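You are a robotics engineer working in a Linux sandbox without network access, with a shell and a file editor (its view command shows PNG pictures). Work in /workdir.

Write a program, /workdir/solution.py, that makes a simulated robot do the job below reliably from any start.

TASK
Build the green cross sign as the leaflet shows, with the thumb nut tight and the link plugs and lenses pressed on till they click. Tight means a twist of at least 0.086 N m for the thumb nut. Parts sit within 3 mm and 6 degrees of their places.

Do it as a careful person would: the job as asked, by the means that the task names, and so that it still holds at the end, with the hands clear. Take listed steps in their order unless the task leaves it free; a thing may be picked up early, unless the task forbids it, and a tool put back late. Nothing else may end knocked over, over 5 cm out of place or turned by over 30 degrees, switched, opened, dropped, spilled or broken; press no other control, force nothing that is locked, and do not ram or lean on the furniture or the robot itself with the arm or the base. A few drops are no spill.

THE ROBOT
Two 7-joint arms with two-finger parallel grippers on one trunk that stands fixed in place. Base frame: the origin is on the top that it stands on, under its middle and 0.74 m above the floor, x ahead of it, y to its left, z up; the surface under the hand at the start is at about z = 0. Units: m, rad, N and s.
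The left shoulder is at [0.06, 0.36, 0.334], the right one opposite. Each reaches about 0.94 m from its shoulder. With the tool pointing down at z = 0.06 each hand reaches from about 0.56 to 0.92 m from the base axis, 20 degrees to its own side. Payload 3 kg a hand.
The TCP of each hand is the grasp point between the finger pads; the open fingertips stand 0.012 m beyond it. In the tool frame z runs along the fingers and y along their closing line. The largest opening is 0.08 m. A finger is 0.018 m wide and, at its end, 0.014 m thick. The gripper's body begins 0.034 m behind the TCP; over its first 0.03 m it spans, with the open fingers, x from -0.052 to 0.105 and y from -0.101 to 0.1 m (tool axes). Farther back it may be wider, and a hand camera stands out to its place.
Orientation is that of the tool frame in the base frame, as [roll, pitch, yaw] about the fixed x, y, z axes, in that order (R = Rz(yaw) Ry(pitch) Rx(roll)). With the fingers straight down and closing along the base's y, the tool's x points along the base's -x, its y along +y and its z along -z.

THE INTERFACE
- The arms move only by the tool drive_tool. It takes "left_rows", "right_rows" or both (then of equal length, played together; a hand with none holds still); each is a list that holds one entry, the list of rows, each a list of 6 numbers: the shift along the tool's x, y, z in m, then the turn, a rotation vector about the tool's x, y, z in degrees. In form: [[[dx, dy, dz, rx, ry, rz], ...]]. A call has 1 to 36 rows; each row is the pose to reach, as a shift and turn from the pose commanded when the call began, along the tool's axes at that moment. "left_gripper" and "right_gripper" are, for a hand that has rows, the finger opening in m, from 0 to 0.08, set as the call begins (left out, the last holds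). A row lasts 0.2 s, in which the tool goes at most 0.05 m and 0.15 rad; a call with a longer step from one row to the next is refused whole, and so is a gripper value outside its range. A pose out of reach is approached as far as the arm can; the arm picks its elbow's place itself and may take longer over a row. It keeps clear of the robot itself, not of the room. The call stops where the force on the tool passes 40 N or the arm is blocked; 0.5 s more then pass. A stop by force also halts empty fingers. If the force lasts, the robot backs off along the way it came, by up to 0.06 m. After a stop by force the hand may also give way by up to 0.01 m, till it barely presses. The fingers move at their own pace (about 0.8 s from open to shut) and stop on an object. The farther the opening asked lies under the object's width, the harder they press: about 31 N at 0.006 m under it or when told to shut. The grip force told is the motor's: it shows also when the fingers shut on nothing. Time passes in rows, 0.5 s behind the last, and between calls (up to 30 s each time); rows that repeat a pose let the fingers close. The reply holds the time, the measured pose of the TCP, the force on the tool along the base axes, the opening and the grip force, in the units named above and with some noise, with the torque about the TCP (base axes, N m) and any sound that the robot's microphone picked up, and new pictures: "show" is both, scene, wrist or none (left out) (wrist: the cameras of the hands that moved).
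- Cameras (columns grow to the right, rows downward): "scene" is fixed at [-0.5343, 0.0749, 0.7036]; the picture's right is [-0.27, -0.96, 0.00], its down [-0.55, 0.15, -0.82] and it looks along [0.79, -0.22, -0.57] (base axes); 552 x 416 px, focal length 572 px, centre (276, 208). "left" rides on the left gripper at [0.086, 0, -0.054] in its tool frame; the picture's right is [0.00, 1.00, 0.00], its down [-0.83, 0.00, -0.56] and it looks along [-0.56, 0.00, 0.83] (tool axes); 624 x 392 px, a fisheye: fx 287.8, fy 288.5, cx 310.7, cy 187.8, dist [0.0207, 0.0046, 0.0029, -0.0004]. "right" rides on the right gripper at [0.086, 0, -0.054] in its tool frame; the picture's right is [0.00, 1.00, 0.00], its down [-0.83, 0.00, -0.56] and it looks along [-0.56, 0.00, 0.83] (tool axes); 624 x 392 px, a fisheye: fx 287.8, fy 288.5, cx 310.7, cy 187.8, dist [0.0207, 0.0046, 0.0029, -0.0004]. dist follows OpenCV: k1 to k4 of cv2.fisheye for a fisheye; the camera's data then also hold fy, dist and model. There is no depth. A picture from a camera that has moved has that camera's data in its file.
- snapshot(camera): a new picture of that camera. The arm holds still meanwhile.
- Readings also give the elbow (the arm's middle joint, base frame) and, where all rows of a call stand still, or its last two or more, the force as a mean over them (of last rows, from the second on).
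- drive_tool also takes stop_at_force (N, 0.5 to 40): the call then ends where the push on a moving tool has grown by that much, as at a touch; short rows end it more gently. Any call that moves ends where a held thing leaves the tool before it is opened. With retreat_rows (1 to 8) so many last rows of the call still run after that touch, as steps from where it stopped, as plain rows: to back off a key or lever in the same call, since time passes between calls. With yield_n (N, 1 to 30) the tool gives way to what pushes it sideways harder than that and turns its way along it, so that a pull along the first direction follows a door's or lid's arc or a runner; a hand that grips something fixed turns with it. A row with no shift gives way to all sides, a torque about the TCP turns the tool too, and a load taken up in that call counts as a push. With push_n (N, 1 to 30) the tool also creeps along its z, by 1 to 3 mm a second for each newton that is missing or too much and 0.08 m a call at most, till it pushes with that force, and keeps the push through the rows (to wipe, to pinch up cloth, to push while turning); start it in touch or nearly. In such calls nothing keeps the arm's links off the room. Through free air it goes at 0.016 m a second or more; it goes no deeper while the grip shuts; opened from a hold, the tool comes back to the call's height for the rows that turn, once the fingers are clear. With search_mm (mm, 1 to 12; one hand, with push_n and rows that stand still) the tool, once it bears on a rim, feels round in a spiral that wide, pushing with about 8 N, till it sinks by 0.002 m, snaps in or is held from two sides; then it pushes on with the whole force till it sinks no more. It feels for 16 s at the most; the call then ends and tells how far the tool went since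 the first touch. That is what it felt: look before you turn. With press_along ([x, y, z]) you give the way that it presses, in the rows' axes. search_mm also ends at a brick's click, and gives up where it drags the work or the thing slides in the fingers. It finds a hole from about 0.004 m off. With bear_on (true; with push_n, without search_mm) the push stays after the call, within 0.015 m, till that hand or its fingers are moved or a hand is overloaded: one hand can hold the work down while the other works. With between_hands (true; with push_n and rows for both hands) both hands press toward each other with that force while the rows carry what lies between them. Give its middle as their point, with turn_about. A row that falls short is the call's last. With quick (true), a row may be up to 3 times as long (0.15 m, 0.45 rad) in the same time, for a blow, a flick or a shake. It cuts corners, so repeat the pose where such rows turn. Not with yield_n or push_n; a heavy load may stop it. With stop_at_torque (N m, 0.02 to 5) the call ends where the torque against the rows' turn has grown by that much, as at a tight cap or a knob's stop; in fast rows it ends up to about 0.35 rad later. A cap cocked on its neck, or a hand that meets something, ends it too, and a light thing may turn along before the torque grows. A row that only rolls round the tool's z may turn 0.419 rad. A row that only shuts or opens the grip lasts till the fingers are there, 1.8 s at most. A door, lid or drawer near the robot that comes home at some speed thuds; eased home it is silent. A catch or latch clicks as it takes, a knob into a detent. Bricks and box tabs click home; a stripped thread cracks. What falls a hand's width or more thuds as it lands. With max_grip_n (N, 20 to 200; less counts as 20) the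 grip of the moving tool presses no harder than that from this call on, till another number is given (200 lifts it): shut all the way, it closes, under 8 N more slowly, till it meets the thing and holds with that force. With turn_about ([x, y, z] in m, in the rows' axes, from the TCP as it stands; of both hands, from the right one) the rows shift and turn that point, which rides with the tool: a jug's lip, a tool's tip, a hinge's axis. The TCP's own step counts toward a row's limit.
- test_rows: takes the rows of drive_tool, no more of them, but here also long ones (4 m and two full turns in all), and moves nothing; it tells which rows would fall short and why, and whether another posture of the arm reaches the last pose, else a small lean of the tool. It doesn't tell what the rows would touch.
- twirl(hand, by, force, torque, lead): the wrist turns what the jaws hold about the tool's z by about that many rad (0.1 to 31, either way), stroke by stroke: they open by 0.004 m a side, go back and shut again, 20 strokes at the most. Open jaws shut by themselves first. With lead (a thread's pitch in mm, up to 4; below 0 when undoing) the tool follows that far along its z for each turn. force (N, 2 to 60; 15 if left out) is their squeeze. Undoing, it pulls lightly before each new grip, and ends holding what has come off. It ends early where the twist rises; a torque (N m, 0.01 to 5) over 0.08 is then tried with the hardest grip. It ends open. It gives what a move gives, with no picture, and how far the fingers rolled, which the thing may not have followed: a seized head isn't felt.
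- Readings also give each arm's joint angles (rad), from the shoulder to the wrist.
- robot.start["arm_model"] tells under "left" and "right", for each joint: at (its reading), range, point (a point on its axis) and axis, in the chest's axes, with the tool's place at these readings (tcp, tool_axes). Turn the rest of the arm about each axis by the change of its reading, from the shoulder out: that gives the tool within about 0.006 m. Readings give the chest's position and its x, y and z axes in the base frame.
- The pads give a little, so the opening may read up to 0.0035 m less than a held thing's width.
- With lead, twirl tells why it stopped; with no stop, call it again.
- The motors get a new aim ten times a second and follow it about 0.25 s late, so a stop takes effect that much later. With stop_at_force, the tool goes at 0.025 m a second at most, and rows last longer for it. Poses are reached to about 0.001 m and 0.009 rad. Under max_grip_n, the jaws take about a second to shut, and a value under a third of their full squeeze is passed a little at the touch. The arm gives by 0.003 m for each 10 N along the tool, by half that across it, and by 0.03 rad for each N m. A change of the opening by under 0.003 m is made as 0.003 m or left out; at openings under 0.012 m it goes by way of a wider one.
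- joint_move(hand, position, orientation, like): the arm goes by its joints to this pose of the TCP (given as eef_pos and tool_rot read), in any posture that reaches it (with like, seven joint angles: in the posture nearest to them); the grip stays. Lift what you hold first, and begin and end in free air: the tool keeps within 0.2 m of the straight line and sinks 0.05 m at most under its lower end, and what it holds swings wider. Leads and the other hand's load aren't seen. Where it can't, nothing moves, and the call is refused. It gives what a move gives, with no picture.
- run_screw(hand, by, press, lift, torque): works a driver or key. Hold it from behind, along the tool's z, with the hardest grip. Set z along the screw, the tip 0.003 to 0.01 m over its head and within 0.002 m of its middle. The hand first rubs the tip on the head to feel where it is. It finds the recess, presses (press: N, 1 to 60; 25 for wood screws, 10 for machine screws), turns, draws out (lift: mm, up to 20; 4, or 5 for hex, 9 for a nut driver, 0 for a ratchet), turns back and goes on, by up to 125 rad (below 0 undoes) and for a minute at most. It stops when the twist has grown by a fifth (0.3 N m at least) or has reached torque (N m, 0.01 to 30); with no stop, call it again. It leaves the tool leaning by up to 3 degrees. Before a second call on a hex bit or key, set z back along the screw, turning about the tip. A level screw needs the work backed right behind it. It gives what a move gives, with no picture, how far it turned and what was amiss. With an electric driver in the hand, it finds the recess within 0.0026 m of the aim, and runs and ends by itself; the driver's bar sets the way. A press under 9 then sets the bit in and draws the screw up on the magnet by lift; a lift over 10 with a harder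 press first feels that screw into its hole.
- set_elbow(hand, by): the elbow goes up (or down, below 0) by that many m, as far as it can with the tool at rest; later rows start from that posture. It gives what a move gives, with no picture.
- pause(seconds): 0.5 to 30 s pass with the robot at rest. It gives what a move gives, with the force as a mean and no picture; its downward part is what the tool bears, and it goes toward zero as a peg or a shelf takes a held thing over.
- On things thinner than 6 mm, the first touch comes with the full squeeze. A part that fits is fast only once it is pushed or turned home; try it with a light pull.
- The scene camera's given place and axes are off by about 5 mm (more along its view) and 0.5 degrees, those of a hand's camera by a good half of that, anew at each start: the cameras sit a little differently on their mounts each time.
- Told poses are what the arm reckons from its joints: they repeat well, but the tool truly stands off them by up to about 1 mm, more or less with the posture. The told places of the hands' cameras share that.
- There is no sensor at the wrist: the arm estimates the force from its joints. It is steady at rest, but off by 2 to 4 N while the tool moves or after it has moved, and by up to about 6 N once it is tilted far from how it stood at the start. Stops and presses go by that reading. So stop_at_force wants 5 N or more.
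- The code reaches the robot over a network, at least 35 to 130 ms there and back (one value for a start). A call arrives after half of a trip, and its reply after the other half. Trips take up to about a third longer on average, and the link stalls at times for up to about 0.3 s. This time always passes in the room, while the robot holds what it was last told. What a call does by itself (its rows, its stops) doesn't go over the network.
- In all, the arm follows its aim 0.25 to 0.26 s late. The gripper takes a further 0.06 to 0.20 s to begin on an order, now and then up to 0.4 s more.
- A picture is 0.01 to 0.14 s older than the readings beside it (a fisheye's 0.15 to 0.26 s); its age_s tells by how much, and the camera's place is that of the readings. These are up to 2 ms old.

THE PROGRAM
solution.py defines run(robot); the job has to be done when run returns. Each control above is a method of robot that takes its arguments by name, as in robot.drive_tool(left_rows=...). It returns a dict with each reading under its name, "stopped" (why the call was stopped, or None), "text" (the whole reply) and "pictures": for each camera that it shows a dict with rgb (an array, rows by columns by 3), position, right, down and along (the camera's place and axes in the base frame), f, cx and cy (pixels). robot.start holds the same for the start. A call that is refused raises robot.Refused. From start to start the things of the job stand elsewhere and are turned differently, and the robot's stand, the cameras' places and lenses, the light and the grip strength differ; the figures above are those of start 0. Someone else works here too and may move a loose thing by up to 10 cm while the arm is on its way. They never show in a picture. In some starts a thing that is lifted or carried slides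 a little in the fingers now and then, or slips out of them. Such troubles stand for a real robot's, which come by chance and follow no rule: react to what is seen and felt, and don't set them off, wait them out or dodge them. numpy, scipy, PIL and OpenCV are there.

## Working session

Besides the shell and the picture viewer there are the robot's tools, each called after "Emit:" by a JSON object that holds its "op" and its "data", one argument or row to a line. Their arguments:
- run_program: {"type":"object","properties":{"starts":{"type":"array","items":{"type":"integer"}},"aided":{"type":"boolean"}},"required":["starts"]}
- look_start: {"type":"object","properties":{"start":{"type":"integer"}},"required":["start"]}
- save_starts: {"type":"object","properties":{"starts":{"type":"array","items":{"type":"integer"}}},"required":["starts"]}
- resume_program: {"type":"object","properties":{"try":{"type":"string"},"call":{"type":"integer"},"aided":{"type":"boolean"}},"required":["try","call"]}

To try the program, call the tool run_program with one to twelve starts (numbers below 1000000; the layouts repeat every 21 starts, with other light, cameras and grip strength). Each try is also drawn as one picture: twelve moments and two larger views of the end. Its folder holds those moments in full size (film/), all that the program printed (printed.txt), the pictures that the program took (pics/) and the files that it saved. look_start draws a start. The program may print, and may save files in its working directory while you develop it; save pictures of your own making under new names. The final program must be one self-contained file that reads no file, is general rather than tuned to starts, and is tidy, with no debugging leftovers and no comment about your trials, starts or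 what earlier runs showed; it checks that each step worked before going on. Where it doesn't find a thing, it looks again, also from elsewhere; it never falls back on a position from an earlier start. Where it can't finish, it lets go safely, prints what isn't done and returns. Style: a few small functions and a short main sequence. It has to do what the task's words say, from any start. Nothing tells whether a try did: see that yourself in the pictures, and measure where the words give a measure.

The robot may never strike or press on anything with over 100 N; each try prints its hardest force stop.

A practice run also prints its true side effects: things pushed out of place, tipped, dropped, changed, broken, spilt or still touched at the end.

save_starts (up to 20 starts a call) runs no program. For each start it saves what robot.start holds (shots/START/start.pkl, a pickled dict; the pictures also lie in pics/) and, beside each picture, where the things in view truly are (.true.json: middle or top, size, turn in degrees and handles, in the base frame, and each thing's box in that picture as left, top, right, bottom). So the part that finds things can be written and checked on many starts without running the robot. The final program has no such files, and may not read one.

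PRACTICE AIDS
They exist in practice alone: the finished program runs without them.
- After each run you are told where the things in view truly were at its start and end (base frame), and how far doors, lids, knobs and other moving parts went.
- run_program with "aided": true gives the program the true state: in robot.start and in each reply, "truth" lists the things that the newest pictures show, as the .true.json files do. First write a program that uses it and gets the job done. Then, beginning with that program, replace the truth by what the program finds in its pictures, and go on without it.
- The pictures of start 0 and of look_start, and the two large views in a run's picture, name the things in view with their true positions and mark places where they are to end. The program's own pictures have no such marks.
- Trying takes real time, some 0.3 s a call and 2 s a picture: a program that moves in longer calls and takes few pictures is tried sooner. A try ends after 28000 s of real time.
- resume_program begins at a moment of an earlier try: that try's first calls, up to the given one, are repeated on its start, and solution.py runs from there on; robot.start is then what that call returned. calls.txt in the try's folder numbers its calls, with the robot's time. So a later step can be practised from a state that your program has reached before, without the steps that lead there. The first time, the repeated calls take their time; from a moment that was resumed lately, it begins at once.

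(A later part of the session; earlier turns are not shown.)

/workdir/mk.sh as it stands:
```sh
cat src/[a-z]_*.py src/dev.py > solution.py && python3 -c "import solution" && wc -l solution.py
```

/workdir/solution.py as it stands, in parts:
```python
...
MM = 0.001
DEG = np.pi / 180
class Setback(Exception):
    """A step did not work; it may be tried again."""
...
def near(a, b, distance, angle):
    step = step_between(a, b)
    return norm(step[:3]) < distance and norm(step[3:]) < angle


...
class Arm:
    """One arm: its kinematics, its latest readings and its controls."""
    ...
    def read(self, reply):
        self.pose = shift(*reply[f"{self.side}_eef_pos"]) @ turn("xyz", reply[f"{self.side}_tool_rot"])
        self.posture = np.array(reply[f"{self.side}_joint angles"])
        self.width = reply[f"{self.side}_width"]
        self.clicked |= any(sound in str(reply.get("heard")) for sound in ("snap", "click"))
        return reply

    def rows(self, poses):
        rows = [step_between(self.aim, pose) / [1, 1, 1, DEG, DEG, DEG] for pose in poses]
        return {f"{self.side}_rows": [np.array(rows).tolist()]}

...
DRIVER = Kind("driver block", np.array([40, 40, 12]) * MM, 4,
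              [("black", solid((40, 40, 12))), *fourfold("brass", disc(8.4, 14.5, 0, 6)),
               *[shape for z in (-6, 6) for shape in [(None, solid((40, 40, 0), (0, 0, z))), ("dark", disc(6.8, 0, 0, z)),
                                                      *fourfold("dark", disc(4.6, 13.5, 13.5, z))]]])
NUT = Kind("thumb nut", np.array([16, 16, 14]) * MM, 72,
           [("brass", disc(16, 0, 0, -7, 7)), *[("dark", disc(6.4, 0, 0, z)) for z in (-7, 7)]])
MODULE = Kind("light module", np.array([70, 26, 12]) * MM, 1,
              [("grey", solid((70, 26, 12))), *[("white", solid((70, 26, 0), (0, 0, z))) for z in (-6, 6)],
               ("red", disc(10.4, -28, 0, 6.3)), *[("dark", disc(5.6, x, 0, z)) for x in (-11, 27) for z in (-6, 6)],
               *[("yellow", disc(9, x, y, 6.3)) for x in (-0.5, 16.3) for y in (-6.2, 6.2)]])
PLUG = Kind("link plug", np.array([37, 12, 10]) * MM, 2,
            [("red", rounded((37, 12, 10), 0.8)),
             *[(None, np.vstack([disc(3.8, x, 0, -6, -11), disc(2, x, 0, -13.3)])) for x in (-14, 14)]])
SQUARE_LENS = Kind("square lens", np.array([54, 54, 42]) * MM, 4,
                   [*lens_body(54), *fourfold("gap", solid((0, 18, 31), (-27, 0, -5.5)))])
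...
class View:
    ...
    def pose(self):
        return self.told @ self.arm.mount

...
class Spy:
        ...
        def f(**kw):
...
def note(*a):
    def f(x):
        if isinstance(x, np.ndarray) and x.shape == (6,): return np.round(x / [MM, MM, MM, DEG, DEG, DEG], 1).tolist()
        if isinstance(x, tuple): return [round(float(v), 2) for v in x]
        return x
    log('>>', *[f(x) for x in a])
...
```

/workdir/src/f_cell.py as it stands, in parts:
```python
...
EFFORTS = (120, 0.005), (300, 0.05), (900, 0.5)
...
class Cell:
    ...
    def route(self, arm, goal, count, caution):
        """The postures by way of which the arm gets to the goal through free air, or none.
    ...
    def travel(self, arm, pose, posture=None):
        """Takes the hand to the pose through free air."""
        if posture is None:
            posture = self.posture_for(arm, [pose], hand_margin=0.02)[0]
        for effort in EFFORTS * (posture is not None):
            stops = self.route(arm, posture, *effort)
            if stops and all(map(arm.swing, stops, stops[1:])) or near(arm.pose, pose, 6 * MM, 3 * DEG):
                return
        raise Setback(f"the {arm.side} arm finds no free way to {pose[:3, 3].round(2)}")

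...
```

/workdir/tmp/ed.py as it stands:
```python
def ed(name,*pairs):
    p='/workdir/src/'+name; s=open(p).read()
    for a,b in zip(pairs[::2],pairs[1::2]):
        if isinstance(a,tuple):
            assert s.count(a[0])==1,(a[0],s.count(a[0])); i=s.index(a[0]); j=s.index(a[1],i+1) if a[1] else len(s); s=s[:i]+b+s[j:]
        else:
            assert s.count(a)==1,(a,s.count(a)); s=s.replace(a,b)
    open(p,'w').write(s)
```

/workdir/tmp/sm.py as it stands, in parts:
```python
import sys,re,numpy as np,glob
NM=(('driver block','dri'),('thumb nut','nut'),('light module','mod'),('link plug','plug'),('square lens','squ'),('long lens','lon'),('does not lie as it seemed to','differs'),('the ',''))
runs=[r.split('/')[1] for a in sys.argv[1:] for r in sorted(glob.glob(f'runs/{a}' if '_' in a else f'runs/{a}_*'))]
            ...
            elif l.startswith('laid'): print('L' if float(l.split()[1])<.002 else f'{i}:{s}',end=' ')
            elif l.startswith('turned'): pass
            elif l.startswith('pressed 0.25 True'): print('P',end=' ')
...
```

```bash
cd /workdir/tmp && cat > e.py <<'E'
from ed import ed
ed('f_cell.py',('        for effort in EFFORTS *','        raise Setback(f"the {arm.side} arm finds'),'''        for _ in range(5 * (posture is not None)):
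            if not (stops := next(filter(None, (self.route(arm, posture, *effort) for effort in EFFORTS)), None)):
                break
            if all(map(arm.swing, stops, stops[1:])) or near(arm.pose, pose, 6 * MM, 3 * DEG):
                return
''')
E
python3 e.py; cat > stress.py <<'E'


_check = Arm.check_load
_DICE = []
def _drop(self, reply):
    if not _DICE: _DICE.append(np.random.default_rng(int(self.robot.start['pictures']['left']['rgb'].sum())))
    by_joints = any(f.name == 'joint_move' for f in traceback.extract_stack()[-3:])
    rate = {PLUG: 0.5, DRIVER: 2.5, NUT: 3, SQUARE_LENS: 2.5, MODULE: 1.6}.get(self.part and self.part.kind, 1) * (0.09 if by_joints else 0.008)
    if self.part and self.width > 8 * MM and _DICE[0].random() < rate:
        note("FORCED", self.pose[2, 3])
        self.robot.drive_tool(**self.rows([self.aim]), **{f"{self.side}_gripper": min(0.08, self.width + 0.008)})
        reply = self.read(self.robot.drive_tool(**self.rows([self.aim]), **{f"{self.side}_gripper": 0.0}))
    _check(self, reply)
Arm.check_load = _drop
E
cd ..; sh mk.sh; cp solution.py tmp/good_026.py; cat tmp/stress.py >> solution.py; sed -i "s/elif l.startswith('turned'): pass/elif l.startswith(('turned','FORCED')): pass/" tmp/sm.py; sed -i "s/('the ',''))/('the ',''),(' out of fingers',''))/" tmp/sm.py
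```

```text
1657 solution.py
```

Emit:
{"op": "run_program", "data": {
  "starts": [15,16,25,27,33,35,39,40],
  "aided": true
}}

```text
start 15: the program ran to its end; ended at 2217 s after 1072 calls; force stops 0; side effects: none; picture: runs/027_start15/film.png
truly, at the start (base frame, m): driver block middle [0.078, -0.202, 0.006], turned -98.0 degrees; light module middle [0.31, 0.071, 0.006], turned -24.0 degrees; light module middle [0.179, -0.28, 0.006], turned 36.0 degrees; light module middle [0.227, -0.013, 0.006], turned -56.0 degrees; light module middle [0.279, 0.168, 0.006], turned -50.0 degrees; thumb nut middle [0.236, 0.147, 0.007], turned -67.0 degrees; square lens middle [0.445, -0.457, 0.021], turned -120.0 degrees; link plug middle [0.148, -0.037, 0.006], turned -105.0 degrees; long lens middle [0.285, -0.338, 0.021], turned 141.0 degrees; link plug middle [0.359, 0.185, 0.006], turned -171.0 degrees; long lens middle [0.54, -0.362, 0.021], turned 36.0 degrees; link plug middle [0.208, -0.081, 0.006], turned 1.0 degrees; long lens middle [0.588, -0.243, 0.021], turned 38.0 degrees; link plug middle [0.207, 0.115, 0.014], turned -44.0 degrees; long lens middle [0.735, -0.224, 0.021], turned -47.0 degrees; sign leaflet middle [0.551, 0.021, 0.133], turned -45.0 degrees
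truly, at the end (base frame, m): driver block middle [0.358, -0.173, 0.028], turned 45.0 degrees; light module middle [0.376, -0.206, 0.035], turned 48.0 degrees; light module middle [0.309, -0.123, 0.028], turned 135.0 degrees; light module middle [0.407, -0.123, 0.028], turned 45.0 degrees; light module middle [0.469, -0.081, 0.017], turned -165.0 degrees; thumb nut middle [0.358, -0.173, 0.041], turned -19.0 degrees; square lens middle [0.482, -0.173, 0.033], turned -135.0 degrees; link plug middle [0.355, -0.048, 0.018], turned 90.0 degrees; long lens middle [0.263, 0.037, 0.021], turned 45.0 degrees; link plug middle [0.359, 0.185, 0.006], turned -171.0 degrees; long lens middle [0.391, -0.301, 0.033], turned 170.0 degrees; link plug middle [0.208, -0.081, 0.006], turned 1.0 degrees; long lens middle [0.588, -0.243, 0.021], turned 38.0 degrees; link plug middle [0.207, 0.115, 0.014], turned -44.0 degrees; long lens middle [0.51, -0.325, 0.021], turned -135.0 degrees
Stopped because the light module could not be brought to its seat. Not fitted: light module (2), link plug (4), square lens (1), long lens (4).

start 16: the program ran to its end; ended at 1615 s after 953 calls; force stops 0; side effects: none; picture: runs/027_start16/film.png
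truly, at the start (base frame, m): driver block middle [0.118, -0.243, 0.006], turned -167.0 degrees; light module middle [0.146, 0.169, 0.006], turned 83.0 degrees; light module middle [0.279, 0.002, 0.006], turned 41.0 degrees; light module middle [0.028, -0.094, 0.006], turned -47.0 degrees; light module middle [0.293, 0.153, 0.006], turned -58.0 degrees; thumb nut middle [0.158, -0.194, 0.007], turned 168.0 degrees; square lens middle [0.454, -0.334, 0.021], turned 131.0 degrees; link plug middle [0.137, -0.094, 0.006], turned -128.0 degrees; long lens middle [0.211, -0.344, 0.021], turned 111.0 degrees; link plug middle [0.088, -0.04, 0.006], turned -28.0 degrees; long lens middle [0.39, -0.427, 0.021], turned -160.0 degrees; link plug middle [0.03, 0.104, 0.006], turned 4.0 degrees; long lens middle [0.553, -0.296, 0.021], turned 65.0 degrees; link plug middle [0.203, -0.082, 0.006], turned 127.0 degrees; long lens middle [0.698, -0.257, 0.021], turned 112.0 degrees; label clip middle [0.543, -0.567, 0.014], turned -45.0 degrees
truly, at the end (base frame, m): light module middle [0.308, -0.122, 0.028], turned 134.0 degrees; light module middle [0.407, -0.122, 0.028], turned 45.0 degrees; light module middle [0.308, -0.222, 0.028], turned -135.0 degrees; light module middle [0.407, -0.222, 0.028], turned -45.0 degrees; square lens middle [0.358, -0.172, 0.039], turned 134.0 degrees; link plug middle [0.378, -0.152, 0.036], turned 45.0 degrees; long lens middle [0.211, -0.344, 0.021], turned 111.0 degrees; link plug middle [0.377, -0.193, 0.036], turned 135.0 degrees; long lens middle [0.39, -0.427, 0.021], turned -160.0 degrees; link plug middle [0.337, -0.193, 0.036], turned -135.0 degrees; long lens middle [0.553, -0.296, 0.021], turned 65.0 degrees; link plug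 middle [0.337, -0.152, 0.036], turned -46.0 degrees; long lens middle [0.698, -0.257, 0.021], turned 112.0 degrees
Stopped because the square lens is not where it was. Not fitted: square lens (1), long lens (4).

start 25: the program ran to its end; ended at 1970 s after 1159 calls; force stops 0; side effects: none; picture: runs/027_start25/film.png
truly, at the start (base frame, m): driver block middle [0.13, -0.108, 0.006], turned -155.0 degrees; light module middle [0.171, -0.048, 0.006], turned -52.0 degrees; light module middle [0.209, -0.303, 0.006], turned -180.0 degrees; light module middle [0.124, -0.233, 0.006], turned 147.0 degrees; light module middle [0.305, 0.183, 0.006], turned 109.0 degrees; thumb nut middle [0.249, -0.056, 0.007], turned 121.0 degrees; square lens middle [0.397, -0.417, 0.021], turned 72.0 degrees; link plug middle [0.236, 0.041, 0.006], turned 110.0 degrees; long lens middle [0.484, -0.318, 0.021], turned 33.0 degrees; link plug middle [0.302, 0.054, 0.006], turned 18.0 degrees; long lens middle [0.529, -0.394, 0.021], turned 38.0 degrees; link plug middle [0.058, 0.101, 0.006], turned -71.0 degrees; long lens middle [0.561, -0.238, 0.021], turned 32.0 degrees; link plug middle [0.1, -0.056, 0.006], turned -112.0 degrees; long lens middle [0.748, -0.287, 0.021], turned 2.0 degrees; label clip middle [0.543, -0.567, 0.014], turned -45.0 degrees
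truly, at the end (base frame, m): square lens middle [0.358, -0.173, 0.038], turned -135.0 degrees; link plug middle [0.378, -0.152, 0.036], turned 45.0 degrees; long lens middle [0.408, -0.222, 0.038], turned -45.0 degrees; long lens middle [0.308, -0.222, 0.038], turned -135.0 degrees; long lens middle [0.408, -0.123, 0.038], turned 45.0 degrees; long lens middle [0.308, -0.123, 0.038], turned 135.0 degrees

start 27: the program ran to its end; ended at 2058 s after 996 calls; force stops 0; side effects: none; picture: runs/027_start27/film.png
truly, at the start (base frame, m): driver block middle [0.045, 0.164, 0.006], turned 37.0 degrees; light module middle [0.176, -0.025, 0.006], turned -40.0 degrees; light module middle [0.159, -0.126, 0.006], turned -66.0 degrees; light module middle [0.258, 0.052, 0.006], turned -41.0 degrees; light module middle [0.242, 0.0, 0.006], turned 129.0 degrees; thumb nut middle [0.07, 0.029, 0.007], turned 141.0 degrees; square lens middle [0.348, -0.499, 0.021], turned 46.0 degrees; link plug middle [0.234, -0.278, 0.006], turned 146.0 degrees; long lens middle [0.494, -0.347, 0.021], turned 88.0 degrees; link plug middle [0.293, 0.089, 0.006], turned -60.0 degrees; long lens middle [0.289, -0.367, 0.021], turned -176.0 degrees; link plug middle [0.095, -0.201, 0.006], turned 94.0 degrees; long lens middle [0.556, -0.238, 0.021], turned 11.0 degrees; link plug middle [0.335, 0.14, 0.006], turned -117.0 degrees; long lens middle [0.765, -0.26, 0.021], turned -150.0 degrees; sign leaflet middle [0.571, 0.01, 0.133], turned -45.0 degrees
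truly, at the end (base frame, m): driver block middle [0.358, -0.173, 0.028], turned -135.0 degrees; light module middle [0.233, -0.173, 0.018], turned 45.0 degrees; light module middle [0.407, -0.123, 0.028], turned 45.0 degrees; light module middle [0.308, -0.123, 0.028], turned 135.0 degrees; light module middle [0.407, -0.222, 0.028], turned -45.0 degrees; thumb nut middle [0.358, -0.173, 0.041], turned -95.0 degrees; square lens middle [0.348, -0.499, 0.021], turned 46.0 degrees; link plug middle [0.479, -0.176, 0.018], turned 135.0 degrees; long lens middle [0.494, -0.347, 0.021], turned 88.0 degrees; link plug middle [0.355, -0.045, 0.018], turned 45.0 degrees; long lens middle [0.289, -0.367, 0.021], turned -176.0 degrees; link plug middle [0.36, -0.299, 0.018], turned -135.0 degrees; long lens middle [0.556, -0.238, 0.021], turned 11.0 degrees; link plug middle [0.335, 0.14, 0.006], turned -117.0 degrees; long lens middle [0.765, -0.26, 0.021], turned -150.0 degrees
Stopped because the light module did not sit in the hand as it seemed to. Not fitted: light module (1), link plug (4), square lens (1), long lens (4).

start 33: the program ran to its end; ended at 2091 s after 994 calls; force stops 0; side effects: none; picture: runs/027_start33/film.png
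truly, at the start (base frame, m): driver block middle [0.054, -0.092, 0.006], turned 137.0 degrees; light module middle [0.154, -0.078, 0.006], turned -65.0 degrees; light module middle [0.273, 0.216, 0.006], turned -136.0 degrees; light module middle [0.222, -0.016, 0.006], turned 146.0 degrees; light module middle [0.328, 0.062, 0.006], turned -50.0 degrees; thumb nut middle [0.388, 0.202, 0.007], turned 123.0 degrees; square lens middle [0.529, -0.346, 0.021], turned 96.0 degrees; link plug middle [0.158, 0.203, 0.006], turned 88.0 degrees; long lens middle [0.256, -0.347, 0.021], turned -61.0 degrees; link plug middle [0.063, 0.099, 0.006], turned -116.0 degrees; long lens middle [0.429, -0.399, 0.021], turned 118.0 degrees; link plug middle [0.089, 0.198, 0.006], turned 142.0 degrees; long lens middle [0.561, -0.216, 0.021], turned 36.0 degrees; link plug middle [0.272, 0.025, 0.006], turned -140.0 degrees; long lens middle [0.708, -0.256, 0.021], turned -105.0 degrees; sign leaflet middle [0.551, 0.021, 0.133], turned -45.0 degrees
truly, at the end (base frame, m): driver block middle [0.357, -0.172, 0.028], turned -45.0 degrees; light module middle [0.308, -0.222, 0.028], turned -135.0 degrees; light module middle [0.407, -0.222, 0.028], turned -45.0 degrees; light module middle [0.407, -0.123, 0.028], turned 45.0 degrees; light module middle [0.275, -0.159, 0.018], turned 142.0 degrees; thumb nut middle [0.358, -0.173, 0.041], turned -28.0 degrees; square lens middle [0.529, -0.346, 0.021], turned 96.0 degrees; link plug middle [0.158, 0.203, 0.006], turned 88.0 degrees; long lens middle [0.262, 0.036, 0.021], turned 45.0 degrees; link plug middle [0.063, 0.099, 0.006], turned -116.0 degrees; long lens middle [0.429, -0.399, 0.021], turned 118.0 degrees; link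 plug middle [0.089, 0.198, 0.006], turned 142.0 degrees; long lens middle [0.308, -0.401, 0.021], turned -125.0 degrees; link plug middle [0.361, -0.051, 0.018], turned -135.0 degrees; long lens middle [0.708, -0.256, 0.021], turned -105.0 degrees
Stopped because the light module could not be brought to its seat. Not fitted: light module (1), link plug (4), square lens (1), long lens (4).

start 35: the program ran to its end; ended at 1281 s after 548 calls; force stops 0; side effects: none; picture: runs/027_start35/film.png
truly, at the start (base frame, m): driver block middle [0.163, -0.122, 0.006], turned -51.0 degrees; light module middle [0.177, -0.048, 0.006], turned -58.0 degrees; light module middle [0.153, -0.244, 0.006], turned 100.0 degrees; light module middle [0.249, 0.174, 0.006], turned -77.0 degrees; light module middle [0.271, 0.081, 0.006], turned -122.0 degrees; thumb nut middle [0.273, -0.322, 0.007], turned -83.0 degrees; square lens middle [0.445, -0.376, 0.021], turned -53.0 degrees; link plug middle [0.043, -0.075, 0.006], turned -180.0 degrees; long lens middle [0.219, -0.399, 0.021], turned -164.0 degrees; link plug middle [0.305, -0.005, 0.006], turned 79.0 degrees; long lens middle [0.739, -0.268, 0.021], turned 140.0 degrees; link plug middle [0.069, 0.157, 0.006], turned 108.0 degrees; long lens middle [0.515, -0.269, 0.021], turned 36.0 degrees; link plug middle [0.225, 0.003, 0.006], turned 74.0 degrees; long lens middle [0.577, -0.346, 0.021], turned 46.0 degrees; sign leaflet middle [0.525, 0.046, 0.133], turned -46.0 degrees
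truly, at the end (base frame, m): driver block middle [0.358, -0.173, 0.028], turned 136.0 degrees; light module middle [0.407, -0.123, 0.028], turned 45.0 degrees; light module middle [0.308, -0.223, 0.028], turned -135.0 degrees; light module middle [0.42, -0.219, 0.033], turned -45.0 degrees; light module middle [0.308, -0.122, 0.028], turned 135.0 degrees; thumb nut middle [0.358, -0.173, 0.041], turned 113.0 degrees; square lens middle [0.445, -0.376, 0.021], turned -53.0 degrees; link plug middle [0.043, -0.075, 0.006], turned -180.0 degrees; long lens middle [0.219, -0.399, 0.021], turned -164.0 degrees; link plug middle [0.305, -0.005, 0.006], turned 79.0 degrees; long lens middle [0.739, -0.268, 0.021], turned 140.0 degrees; link plug middle [0.069, 0.157, 0.006], turned 108.0 degrees; long lens middle [0.515, -0.269, 0.021], turned 36.0 degrees; link plug middle [0.225, 0.003, 0.006], turned 74.0 degrees; long lens middle [0.577, -0.346, 0.021], turned 46.0 degrees
Stopped because no light module is within reach. Not fitted: light module (1), link plug (4), square lens (1), long lens (4).

start 39: the program ran to its end; ended at 2202 s after 1311 calls; force stops 0; side effects: none; picture: runs/027_start39/film.png
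truly, at the start (base frame, m): driver block middle [0.189, -0.044, 0.006], turned 96.0 degrees; light module middle [0.068, -0.135, 0.006], turned -44.0 degrees; light module middle [0.387, -0.045, 0.006], turned -160.0 degrees; light module middle [0.52, 0.022, 0.006], turned -166.0 degrees; light module middle [0.47, -0.065, 0.006], turned -90.0 degrees; thumb nut middle [0.301, -0.131, 0.007], turned -84.0 degrees; square lens middle [0.335, -0.53, 0.021], turned -86.0 degrees; link plug middle [0.396, -0.117, 0.006], turned 67.0 degrees; long lens middle [0.24, -0.483, 0.021], turned -1.0 degrees; link plug middle [0.127, -0.238, 0.006], turned -23.0 degrees; long lens middle [0.136, -0.507, 0.021], turned 123.0 degrees; link plug middle [0.411, 0.117, 0.006], turned -8.0 degrees; long lens middle [0.431, -0.449, 0.021], turned 14.0 degrees; link plug middle [0.287, -0.037, 0.006], turned -79.0 degrees; long lens middle [0.427, -0.547, 0.021], turned 180.0 degrees; sign leaflet middle [0.601, -0.259, 0.133], turned -88.0 degrees
truly, at the end (base frame, m): light module middle [0.331, -0.345, 0.028], turned -90.0 degrees; square lens middle [0.331, -0.275, 0.038], turned 90.0 degrees; long lens middle [0.261, -0.275, 0.039], turned -180.0 degrees; link plug middle [0.331, -0.304, 0.036], turned -90.0 degrees; long lens middle [0.136, -0.507, 0.021], turned 123.0 degrees; link plug middle [0.36, -0.276, 0.036], turned 0.0 degrees; long lens middle [0.402, -0.275, 0.038], turned 0.0 degrees; long lens middle [0.331, -0.204, 0.038], turned 90.0 degrees
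Stopped because the long lens is not where it was. Not fitted: long lens (2).

start 40: the program ran to its end; ended at 2144 s after 1236 calls; force stops 0; side effects: none; picture: runs/027_start40/film.png
truly, at the start (base frame, m): driver block middle [0.214, -0.323, 0.006], turned 169.0 degrees; light module middle [0.234, -0.073, 0.006], turned -150.0 degrees; light module middle [0.222, 0.229, 0.006], turned -14.0 degrees; light module middle [0.269, 0.048, 0.006], turned -51.0 degrees; light module middle [0.325, 0.066, 0.006], turned -46.0 degrees; thumb nut middle [0.119, -0.036, 0.007], turned -1.0 degrees; square lens middle [0.331, -0.408, 0.021], turned 98.0 degrees; link plug middle [0.158, -0.122, 0.006], turned 35.0 degrees; long lens middle [0.509, -0.356, 0.021], turned -49.0 degrees; link plug middle [0.166, -0.015, 0.006], turned -132.0 degrees; long lens middle [0.426, -0.496, 0.021], turned 80.0 degrees; link plug middle [0.215, 0.028, 0.006], turned 149.0 degrees; long lens middle [0.553, -0.241, 0.021], turned 71.0 degrees; link plug middle [0.067, 0.102, 0.006], turned 136.0 degrees; long lens middle [0.713, -0.253, 0.021], turned -119.0 degrees; sign leaflet middle [0.551, 0.021, 0.133], turned -45.0 degrees
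truly, at the end (base frame, m): light module middle [0.308, -0.122, 0.028], turned 135.0 degrees; light module middle [0.408, -0.222, 0.028], turned -45.0 degrees; light module middle [0.408, -0.123, 0.028], turned 45.0 degrees; light module middle [0.308, -0.222, 0.028], turned -135.0 degrees; square lens middle [0.358, -0.173, 0.039], turned -45.0 degrees; link plug middle [0.337, -0.193, 0.036], turned -135.0 degrees; long lens middle [0.509, -0.356, 0.021], turned -49.0 degrees; link plug middle [0.378, -0.152, 0.036], turned 45.0 degrees; long lens middle [0.426, -0.496, 0.021], turned 80.0 degrees; link plug middle [0.337, -0.152, 0.036], turned -45.0 degrees; long lens middle [0.553, -0.241, 0.021], turned 71.0 degrees; link plug middle [0.378, -0.193, 0.036], turned -45.0 degrees; long lens middle [0.713, -0.253, 0.021], turned -119.0 degrees
Stopped because the square lens is not where it was. Not fitted: square lens (1), long lens (4).
```

```bash
cd /workdir && sh mk.sh; python3 tmp/sm.py 027 | cut -c1-300
```

```text
1657 solution.py
== start15: 
  70!!a dri slipped 88:found [352 -41  18] [-0.  0.  1.]  0.69 
  102!!a dri slipped 119:found [350 -41  18] [-0. -0.  1.]  0.68 227:mod short8 263<thud > 
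  266!!a mod slipped 326:found [38 59  6] [-0.  0. -1.]  0.81 
  353!!a mod slipped 410:found [405  36  31] [-0.8  0.  -0.6]  0.64 
  431!!a mod slipped 447:found [429 -45  16] [ 0.3 -0.  -1. ]  0.66 L 520:grip mod [5.9 0 -3.3 0 -2.2 0] [0.36 0] 525:grip mod [-5.6 0 2.8 0 1.9 0] [0.76 0] L 
  538!!mod differs 
  559!!a mod slipped 613<thud > 
  616!!a mod slipped 651:found [446 -32   6] [-0. -0. -1.]  0.66 
  681!!a mod slipped 746:found [ 402 -243   10] [ 0. -0. -1.]  0.73 L L L L 
  876!!a lon slipped 890:found [ 519 -322   21] [0. 0. 1.]  0.71 
  916!!a squ slipped 932:found [ 483 -173   32] [-0.  0.  1.]  0.63 954:grip lon [-0.7 0 -0.1 0.5 0.3 -180.0] [0.82 0] L L L L L 
  1108!!a lon slipped 1139:found [ 392 -301   33] [-0. -0. -1.]  0.62 L L | refs 51 snaps 0
== start16: 
  56!!dri differs 
  62!!dri is not where it was 80:found [ 119 -242    6] [-0. -0.  1.]  0.70 
  109!!a dri slipped 125:found [325 -20  18] [-0. -0.  1.]  0.66 
  166!!there is less room round nut than it seemed 
  188!!a nut slipped 205:found [351 -42  19] [ 0. -0.  1.]  0.83 269:mod short9 375:grip mod [-0.1 0.2 -0.3 3.5 -0.3 10.5] [0.6 0] L L 
  654!!a plug slipped 668:found [ 338 -192   46] [ 0. -0.  1.]  0.83 L 
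  822!!a squ slipped 837:found [ 358 -172   38] [0. 0. 1.]  0.68 
  848!!squ is not where it was 862:found [ 358 -172   38] [-0. -0.  1.]  0.73 
  867!!squ is not where it was 882:found [ 358 -172   38] [ 0. -0.  1.]  0.71 
  894!!squ is not where it was 909:found [ 358 -172   38] [-0.  0.  1.]  0.66 
  920!!squ is not where it was 934:found [ 358 -172   38] [-0. -0.  1.]  0.73 
  946!!squ is not where it was 962:found [ 358 -172   38] [ 0. -0.  1.]  0.68 
  974!!squ is not where it was 988:found [ 358 -172   38] [-0. -0.  1.]  0.73 
  993!!squ is not where it was 1008:found [ 358 -172   38] [0. 0. 1.]  0.70 
  1020!!squ is not where it was 1035:found [ 358 -172   38] [ 0. -0.  1.]  0.69 
  1046!!squ is not where it was 1061:found [ 358 -172   38] [ 0. -0.  1.]  0.66 
  1066!!squ is not where it was 1080:found [ 358 -172   38] [-0.  0.  1.]  0.71 
  1085!!squ is not where it was | refs 15 snaps 4
== start25: 
  69!!a dri slipped 84:found [216 -82  11] [-0.  -0.3  0.9]  0.71 214:mod short8 248:grip mod [1.0 0 0.2 0.1 -1.5 0] [0.35 0] L 
  281!!a mod slipped 308:found [358 -87  20] [-0.1  0.  -1. ]  0.68 
  329!!a mod slipped 344:found [ 362 -277   18] [ 0.  0. -1.]  0.75 
  367!!a mod slipped 394:found [ 208 -156   25] [ 0. -1.  0.]  0.85 409:grip mod [0.3 0 0.6 0 -5.1 0.1] [0.4 0] L 442:grip mod [0.9 0 -1.4 0 7.5 0.1] [0.47 0] 452:grip mod [-0.5 0 1.6 0 -10.3 0] [0.25 0] 498:grip mod [2.7 0 1.3 0 6.7 0] [0.6 0] 504:grip mod [-3.0 0 -1.6 0 -6.6 0] [0.36 0] L 632<thud
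  635!!a plug slipped 667:found [206 -87   6] [ 0. -1.  0.]  0.65 
  698!!a plug slipped 721:found [ 180 -128    6] [ 0. -1.  0.]  0.72 L L 860<thud > 
  863!!a plug slipped 894:found [312 -60  17] [ 0.  0. -1.]  0.86 P L L 
  1250!!a lon slipped 1265:found [ 494 -405   21] [0. 0. 1.]  0.75 1282:grip lon [-59.9 -0.1 29.3 79.1 -0.3 161.7] [0.82 0] L | refs 3 snaps 9
== start27: 
  116!!a nut slipped 132:found [325 -17  19] [0. 0. 1.]  0.88 
  202!!a mod slipped 260:found [357 -71  18] [-0. -0.  1.]  0.79 
  281!!a mod slipped 295:found [ 308 -123   27] [-0. -0.  1.]  0.53 
  316!!a mod slipped 332:found [ 309 -150   34] [-0. -1.  0.]  0.43 362:grip mod [0.4 0 -0.4 0 -1.2 0] [0.36 0] 383:mod short7 
  423!!a mod slipped 452:found [227 -70   6] [-0. -0. -1.]  0.81 
  464!!fingers met something on their way to mod 483:found [241   2   6] [-0.  0.  1.]  0.83 
  495!!fingers met something on their way to mod 514:found [242   2   6] [-0.  0.  1.]  0.77 610<thud > 
  613!!a mod slipped 655:found [128  67  18] [ 0.  0. -1.]  0.75 
  705!!a mod slipped 732:found [170   7   6] [-0.  0.  1.]  0.81 
  756!!a mod slipped 770:found [ 233 -173   18] [-0.  0.  1.]  0.78 
  790!!there is less room round mod than it seemed L 
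  801!!mod did not sit in hand as it seemed to 816:found [ 233 -173   18] [-0. -0.  1.]  0.78 
  836!!there is less room round mod than it seemed L 
  847!!mod did not sit in hand as it seemed to 861:found [ 233 -172   18] [-0. -0.  1.]  0.82 877:grip plug [-0.2 0 0 0 1.0 0] [0.12 0] 885:grip plug [0.1 0 -0.1 0 -0.6 0] [0.18 0] L L 
  940!!a plug slipped 955:found [356 -47  18] [ 0. -1.  0.]  0.85 L 
  1002!!there is less room round mod than it seemed L 
  1013!!mod did not sit in hand as it seemed to 1028:found [ 232 -173   18] [-0. -0.  1.]  0.80 L L L 
  1128!!there is less room round mod than it seemed L 
  1139!!mod did not sit in hand as it seemed to | refs 19 snaps 0
== start33: 107<thud > 
  110!!a nut slipped 143:found [357 214   7] [ 0. -0.  1.]  0.89 
  168!!a nut slipped 182:found [ 368 -204   27] [0.9 0.  0.5]  0.87 
  199!!fingers met something on their way to nut 214:found [ 369 -204   27] [0.9 0.  0.4]  0.86 
  236!!a nut slipped 251:found [ 158 -113    6] [ 0. -0.  1.]  0.89 
  344!!a mod slipped 358:found [318 -88  25] [ 0.1 -0.2  1. ]  0.72 L 
  447!!a mod slipped 490:found [492 -48  31] [-0.8  0.   0.6]  0.58 L 
  560!!there is less room round mod than it seemed L 
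  619!!a mod slipped 643:found [ 308 -123   27] [0. 0. 1.]  0.61 
  664!!a mod slipped 679:found [ 276 -159   18] [-0.  0. -1.]  0.61 
  690!!fingers met something on their way to mod 705:found [ 276 -159   18] [-0.  0. -1.]  0.63 
  712!!there is less room round mod than it seemed L L 
  804!!a lon slipped 819:found [207 -20  21] [ 0. -0.  1.]  0.83 L L L 
  928!!a lon slipped 967:found [ 309 -401   21] [ 0. -0. -1.]  0.69 L L L 
  1062!!fingers met something on their way to mod 1077:found [ 276 -159   18] [-0. -0. -1.]  0.68 
  1084!!there is less room round mod than it seemed L L | refs 4 snaps 0
== start35: 
  60!!fingers met something on their way to dri 74:found [ 112 -143    6] [0. 0. 1.]  0.74 99:dri short6 
  132!!a nut slipped 146:found [ 358 -175   47] [ 0.5 -0.   0.9]  0.72 
  201!!a mod slipped 217:found [178 -49   6] [-0.  0.  1.]  0.74 241:mod short10 
  281!!a mod slipped 297:found [ 428 -218   20] [-0.  -0.5 -0.9]  0.55 
  322!!a mod slipped 360:found [ 308 -122   27] [ 0. -0.  1.]  0.54 385:mod short8 
  390!!mod did not go into its seat 
  397!!a mod slipped 425:found [ 309 -223   26] [ 0. -0.  1.]  0.46 
  482!!a mod slipped 496:found [ 354 -293   18] [-0. -0.  1.]  0.78 
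  515!!a mod slipped 530:found [ 351 -292   18] [-0. -0.  1.]  0.68 
  546!!a mod slipped 561:found [ 364 -290   18] [-0.  0.  1.]  0.74 
  591!!no mod is within reach 
  592!!no mod is within reach 
  593!!no mod is within reach 
  606!!no mod is within reach 
  610!!no mod is within reach 
  614!!no mod is within reach 
  618!!no mod is within reach 
  622!!no mod is within reach 
  626!!no mod is within reach 
  630!!no mod is within reach 
  634!!no mod is within reach 
  638!!no mod is within reach | refs 0 snaps 0
== start39: 
  88!!a nut slipped 102:found [ 300 -131    7] [0. 0. 1.]  0.78 
  153!!a mod slipped 168:found [388 -44   5] [0. 0. 1.]  0.86 194<thud > 
  197!!a mod slipped 215:found [ 47 -83   6] [-0.  0.  1.]  0.80 L 295:mod short8 L 353:mod short8 L 472<thud > 
  475!!a plug slipped 562:found [  94 -173    6] [-0. -1. -0.]  0.52 L 727:pressed 0.25 False 731:pressed -0.25 False 735:pressed 0 False 739:pressed 0.35 True L 
  863!!a plug slipped 871:found [ 133 -220    6] [-0. -1. -0.]  0.67 L 
  911!!plug differs 
  923!!plug differs 
  936!!there is less room round plug than it seemed L 
  1052!!there is less room round squ than it seemed L 
  1133!!a lon slipped 1153:found [ 426 -450   21] [-0.  0.  1.]  0.86 
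  1192!!lon differs 1212<thud > 
  1215!!a lon slipped 1241:found [447 -79  21] [ 0. -0.  1.]  0.80 L L 
  1365!!a lon slipped 1373:found [ 260 -274   38] [-0. -0.  1.]  0.80 
  1378!!lon is not where it was 1385:found [ 261 -274   38] [-0. -0.  1.]  0.81 
  1390!!lon is not where it was 1397:found [ 260 -274   38] [-0. -0.  1.]  0.80 
  1402!!lon is not where it was 1409:found [ 260 -274   39] [-0. -0.  1.]  0.80 
  1414!!lon is not where it was 1421:found [ 261 -274   38] [ 0. -0.  1.]  0.80 
  1426!!lon is not where it was 1434:found [ 261 -274   38] [-0. -0.  1.]  0.80 
  1439!!lon is not where it was 1447:found [ 260 -274   38] [ 0. -0.  1.]  0.81 
  1452!!lon is not where it was 1460:found [ 261 -274   38] [-0. -0.  1.]  0.80 
  1465!!lon is not where it was 1473:found [ 260 -274   38] [ 0. -0.  1.]  0.80 
  1485!!lon is not where it was 1493:found [ 261 -274   38] [-0. -0.  1.]  0.81 
  1498!!lon is not where it was 1505:found [ 261 -274   38] [ 0. -0.  1.]  0.81 
  1510!!lon is not where it was | refs 28 snaps 7
== start40: 68:grip dri [1.8 0 6.5 0 0.1 0] [0.67 0] L 
  86!!dri is not where it was 101:found [ 233 -171   18] [-0. -0.  1.]  0.64 149<thud > 
  152!!a nut slipped 187:found [212  72   8] [ 1. -0.  0.]  0.79 
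  188!!no nut is within reach 
  196!!nut is not where it was 210:found [212  72   8] [1. 0. 0.]  0.75 L 263:grip nut [0.2 0 0.5 0 0 0] [0.26 0] 
  269!!a nut slipped 284:found [265   6   8] [1. 0. 0.]  0.83 302:grip nut [-4.0 0 3.7 0 11.8 0] [0.53 0] 305<thud > 
  308!!a nut slipped 325:found [376  15   8] [ 1. -0.  0.]  0.67 L 
  363!!nut differs 378:grip nut [-3.9 0 4.1 0 11.5 0] [0.65 0] 
  384!!a nut slipped 
  437!!no nut is within reach 496:nut searched [3.2 1.1 -11.5 0.2 -0.5 0.7] 
  500!!nut did not go into its seat 
  506!!a nut slipped 520:found [ 370 -160   40] [ 0.1 -0.   1. ]  0.80 L L L L P L 
  1141!!a squ slipped 1156:found [ 358 -172   38] [0. 0. 1.]  0.78 
  1161!!squ is not where it was 1175:found [ 358 -172   38] [ 0. -0.  1.]  0.75 
  1187!!squ is not where it was 1202:found [ 358 -173   38] [ 0. -0.  1.]  0.74 
  1211!!squ is not where it was 1225:found [ 358 -173   38] [ 0. -0.  1.]  0.76 
  1237!!squ is not where it was 1251:found [ 358 -172   38] [-0. -0.  1.]  0.78 
  1263!!squ is not where it was 1278:found [ 358 -173   38] [ 0. -0.  1.]  0.75 
  1290!!squ is not where it was 1304:found [ 358 -172   38] [ 0. -0.  1.]  0.79 
  1309!!squ is not where it was 1325:found [ 358 -172   38] [-0. -0.  1.]  0.77 
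  1337!!squ is not where it was 1352:found [ 358 -173   38] [ 0. -0.  1.]  0.76 
  1364!!squ is not where it was 1379:found [ 358 -172   38] [-0. -0.  1.]  0.75 
  1384!!squ is not where it was 1399:found [ 358 -172   38] [-0. -0.  1.]  0.78 
  1404!!squ is not where it was | refs 3 snaps 4
```

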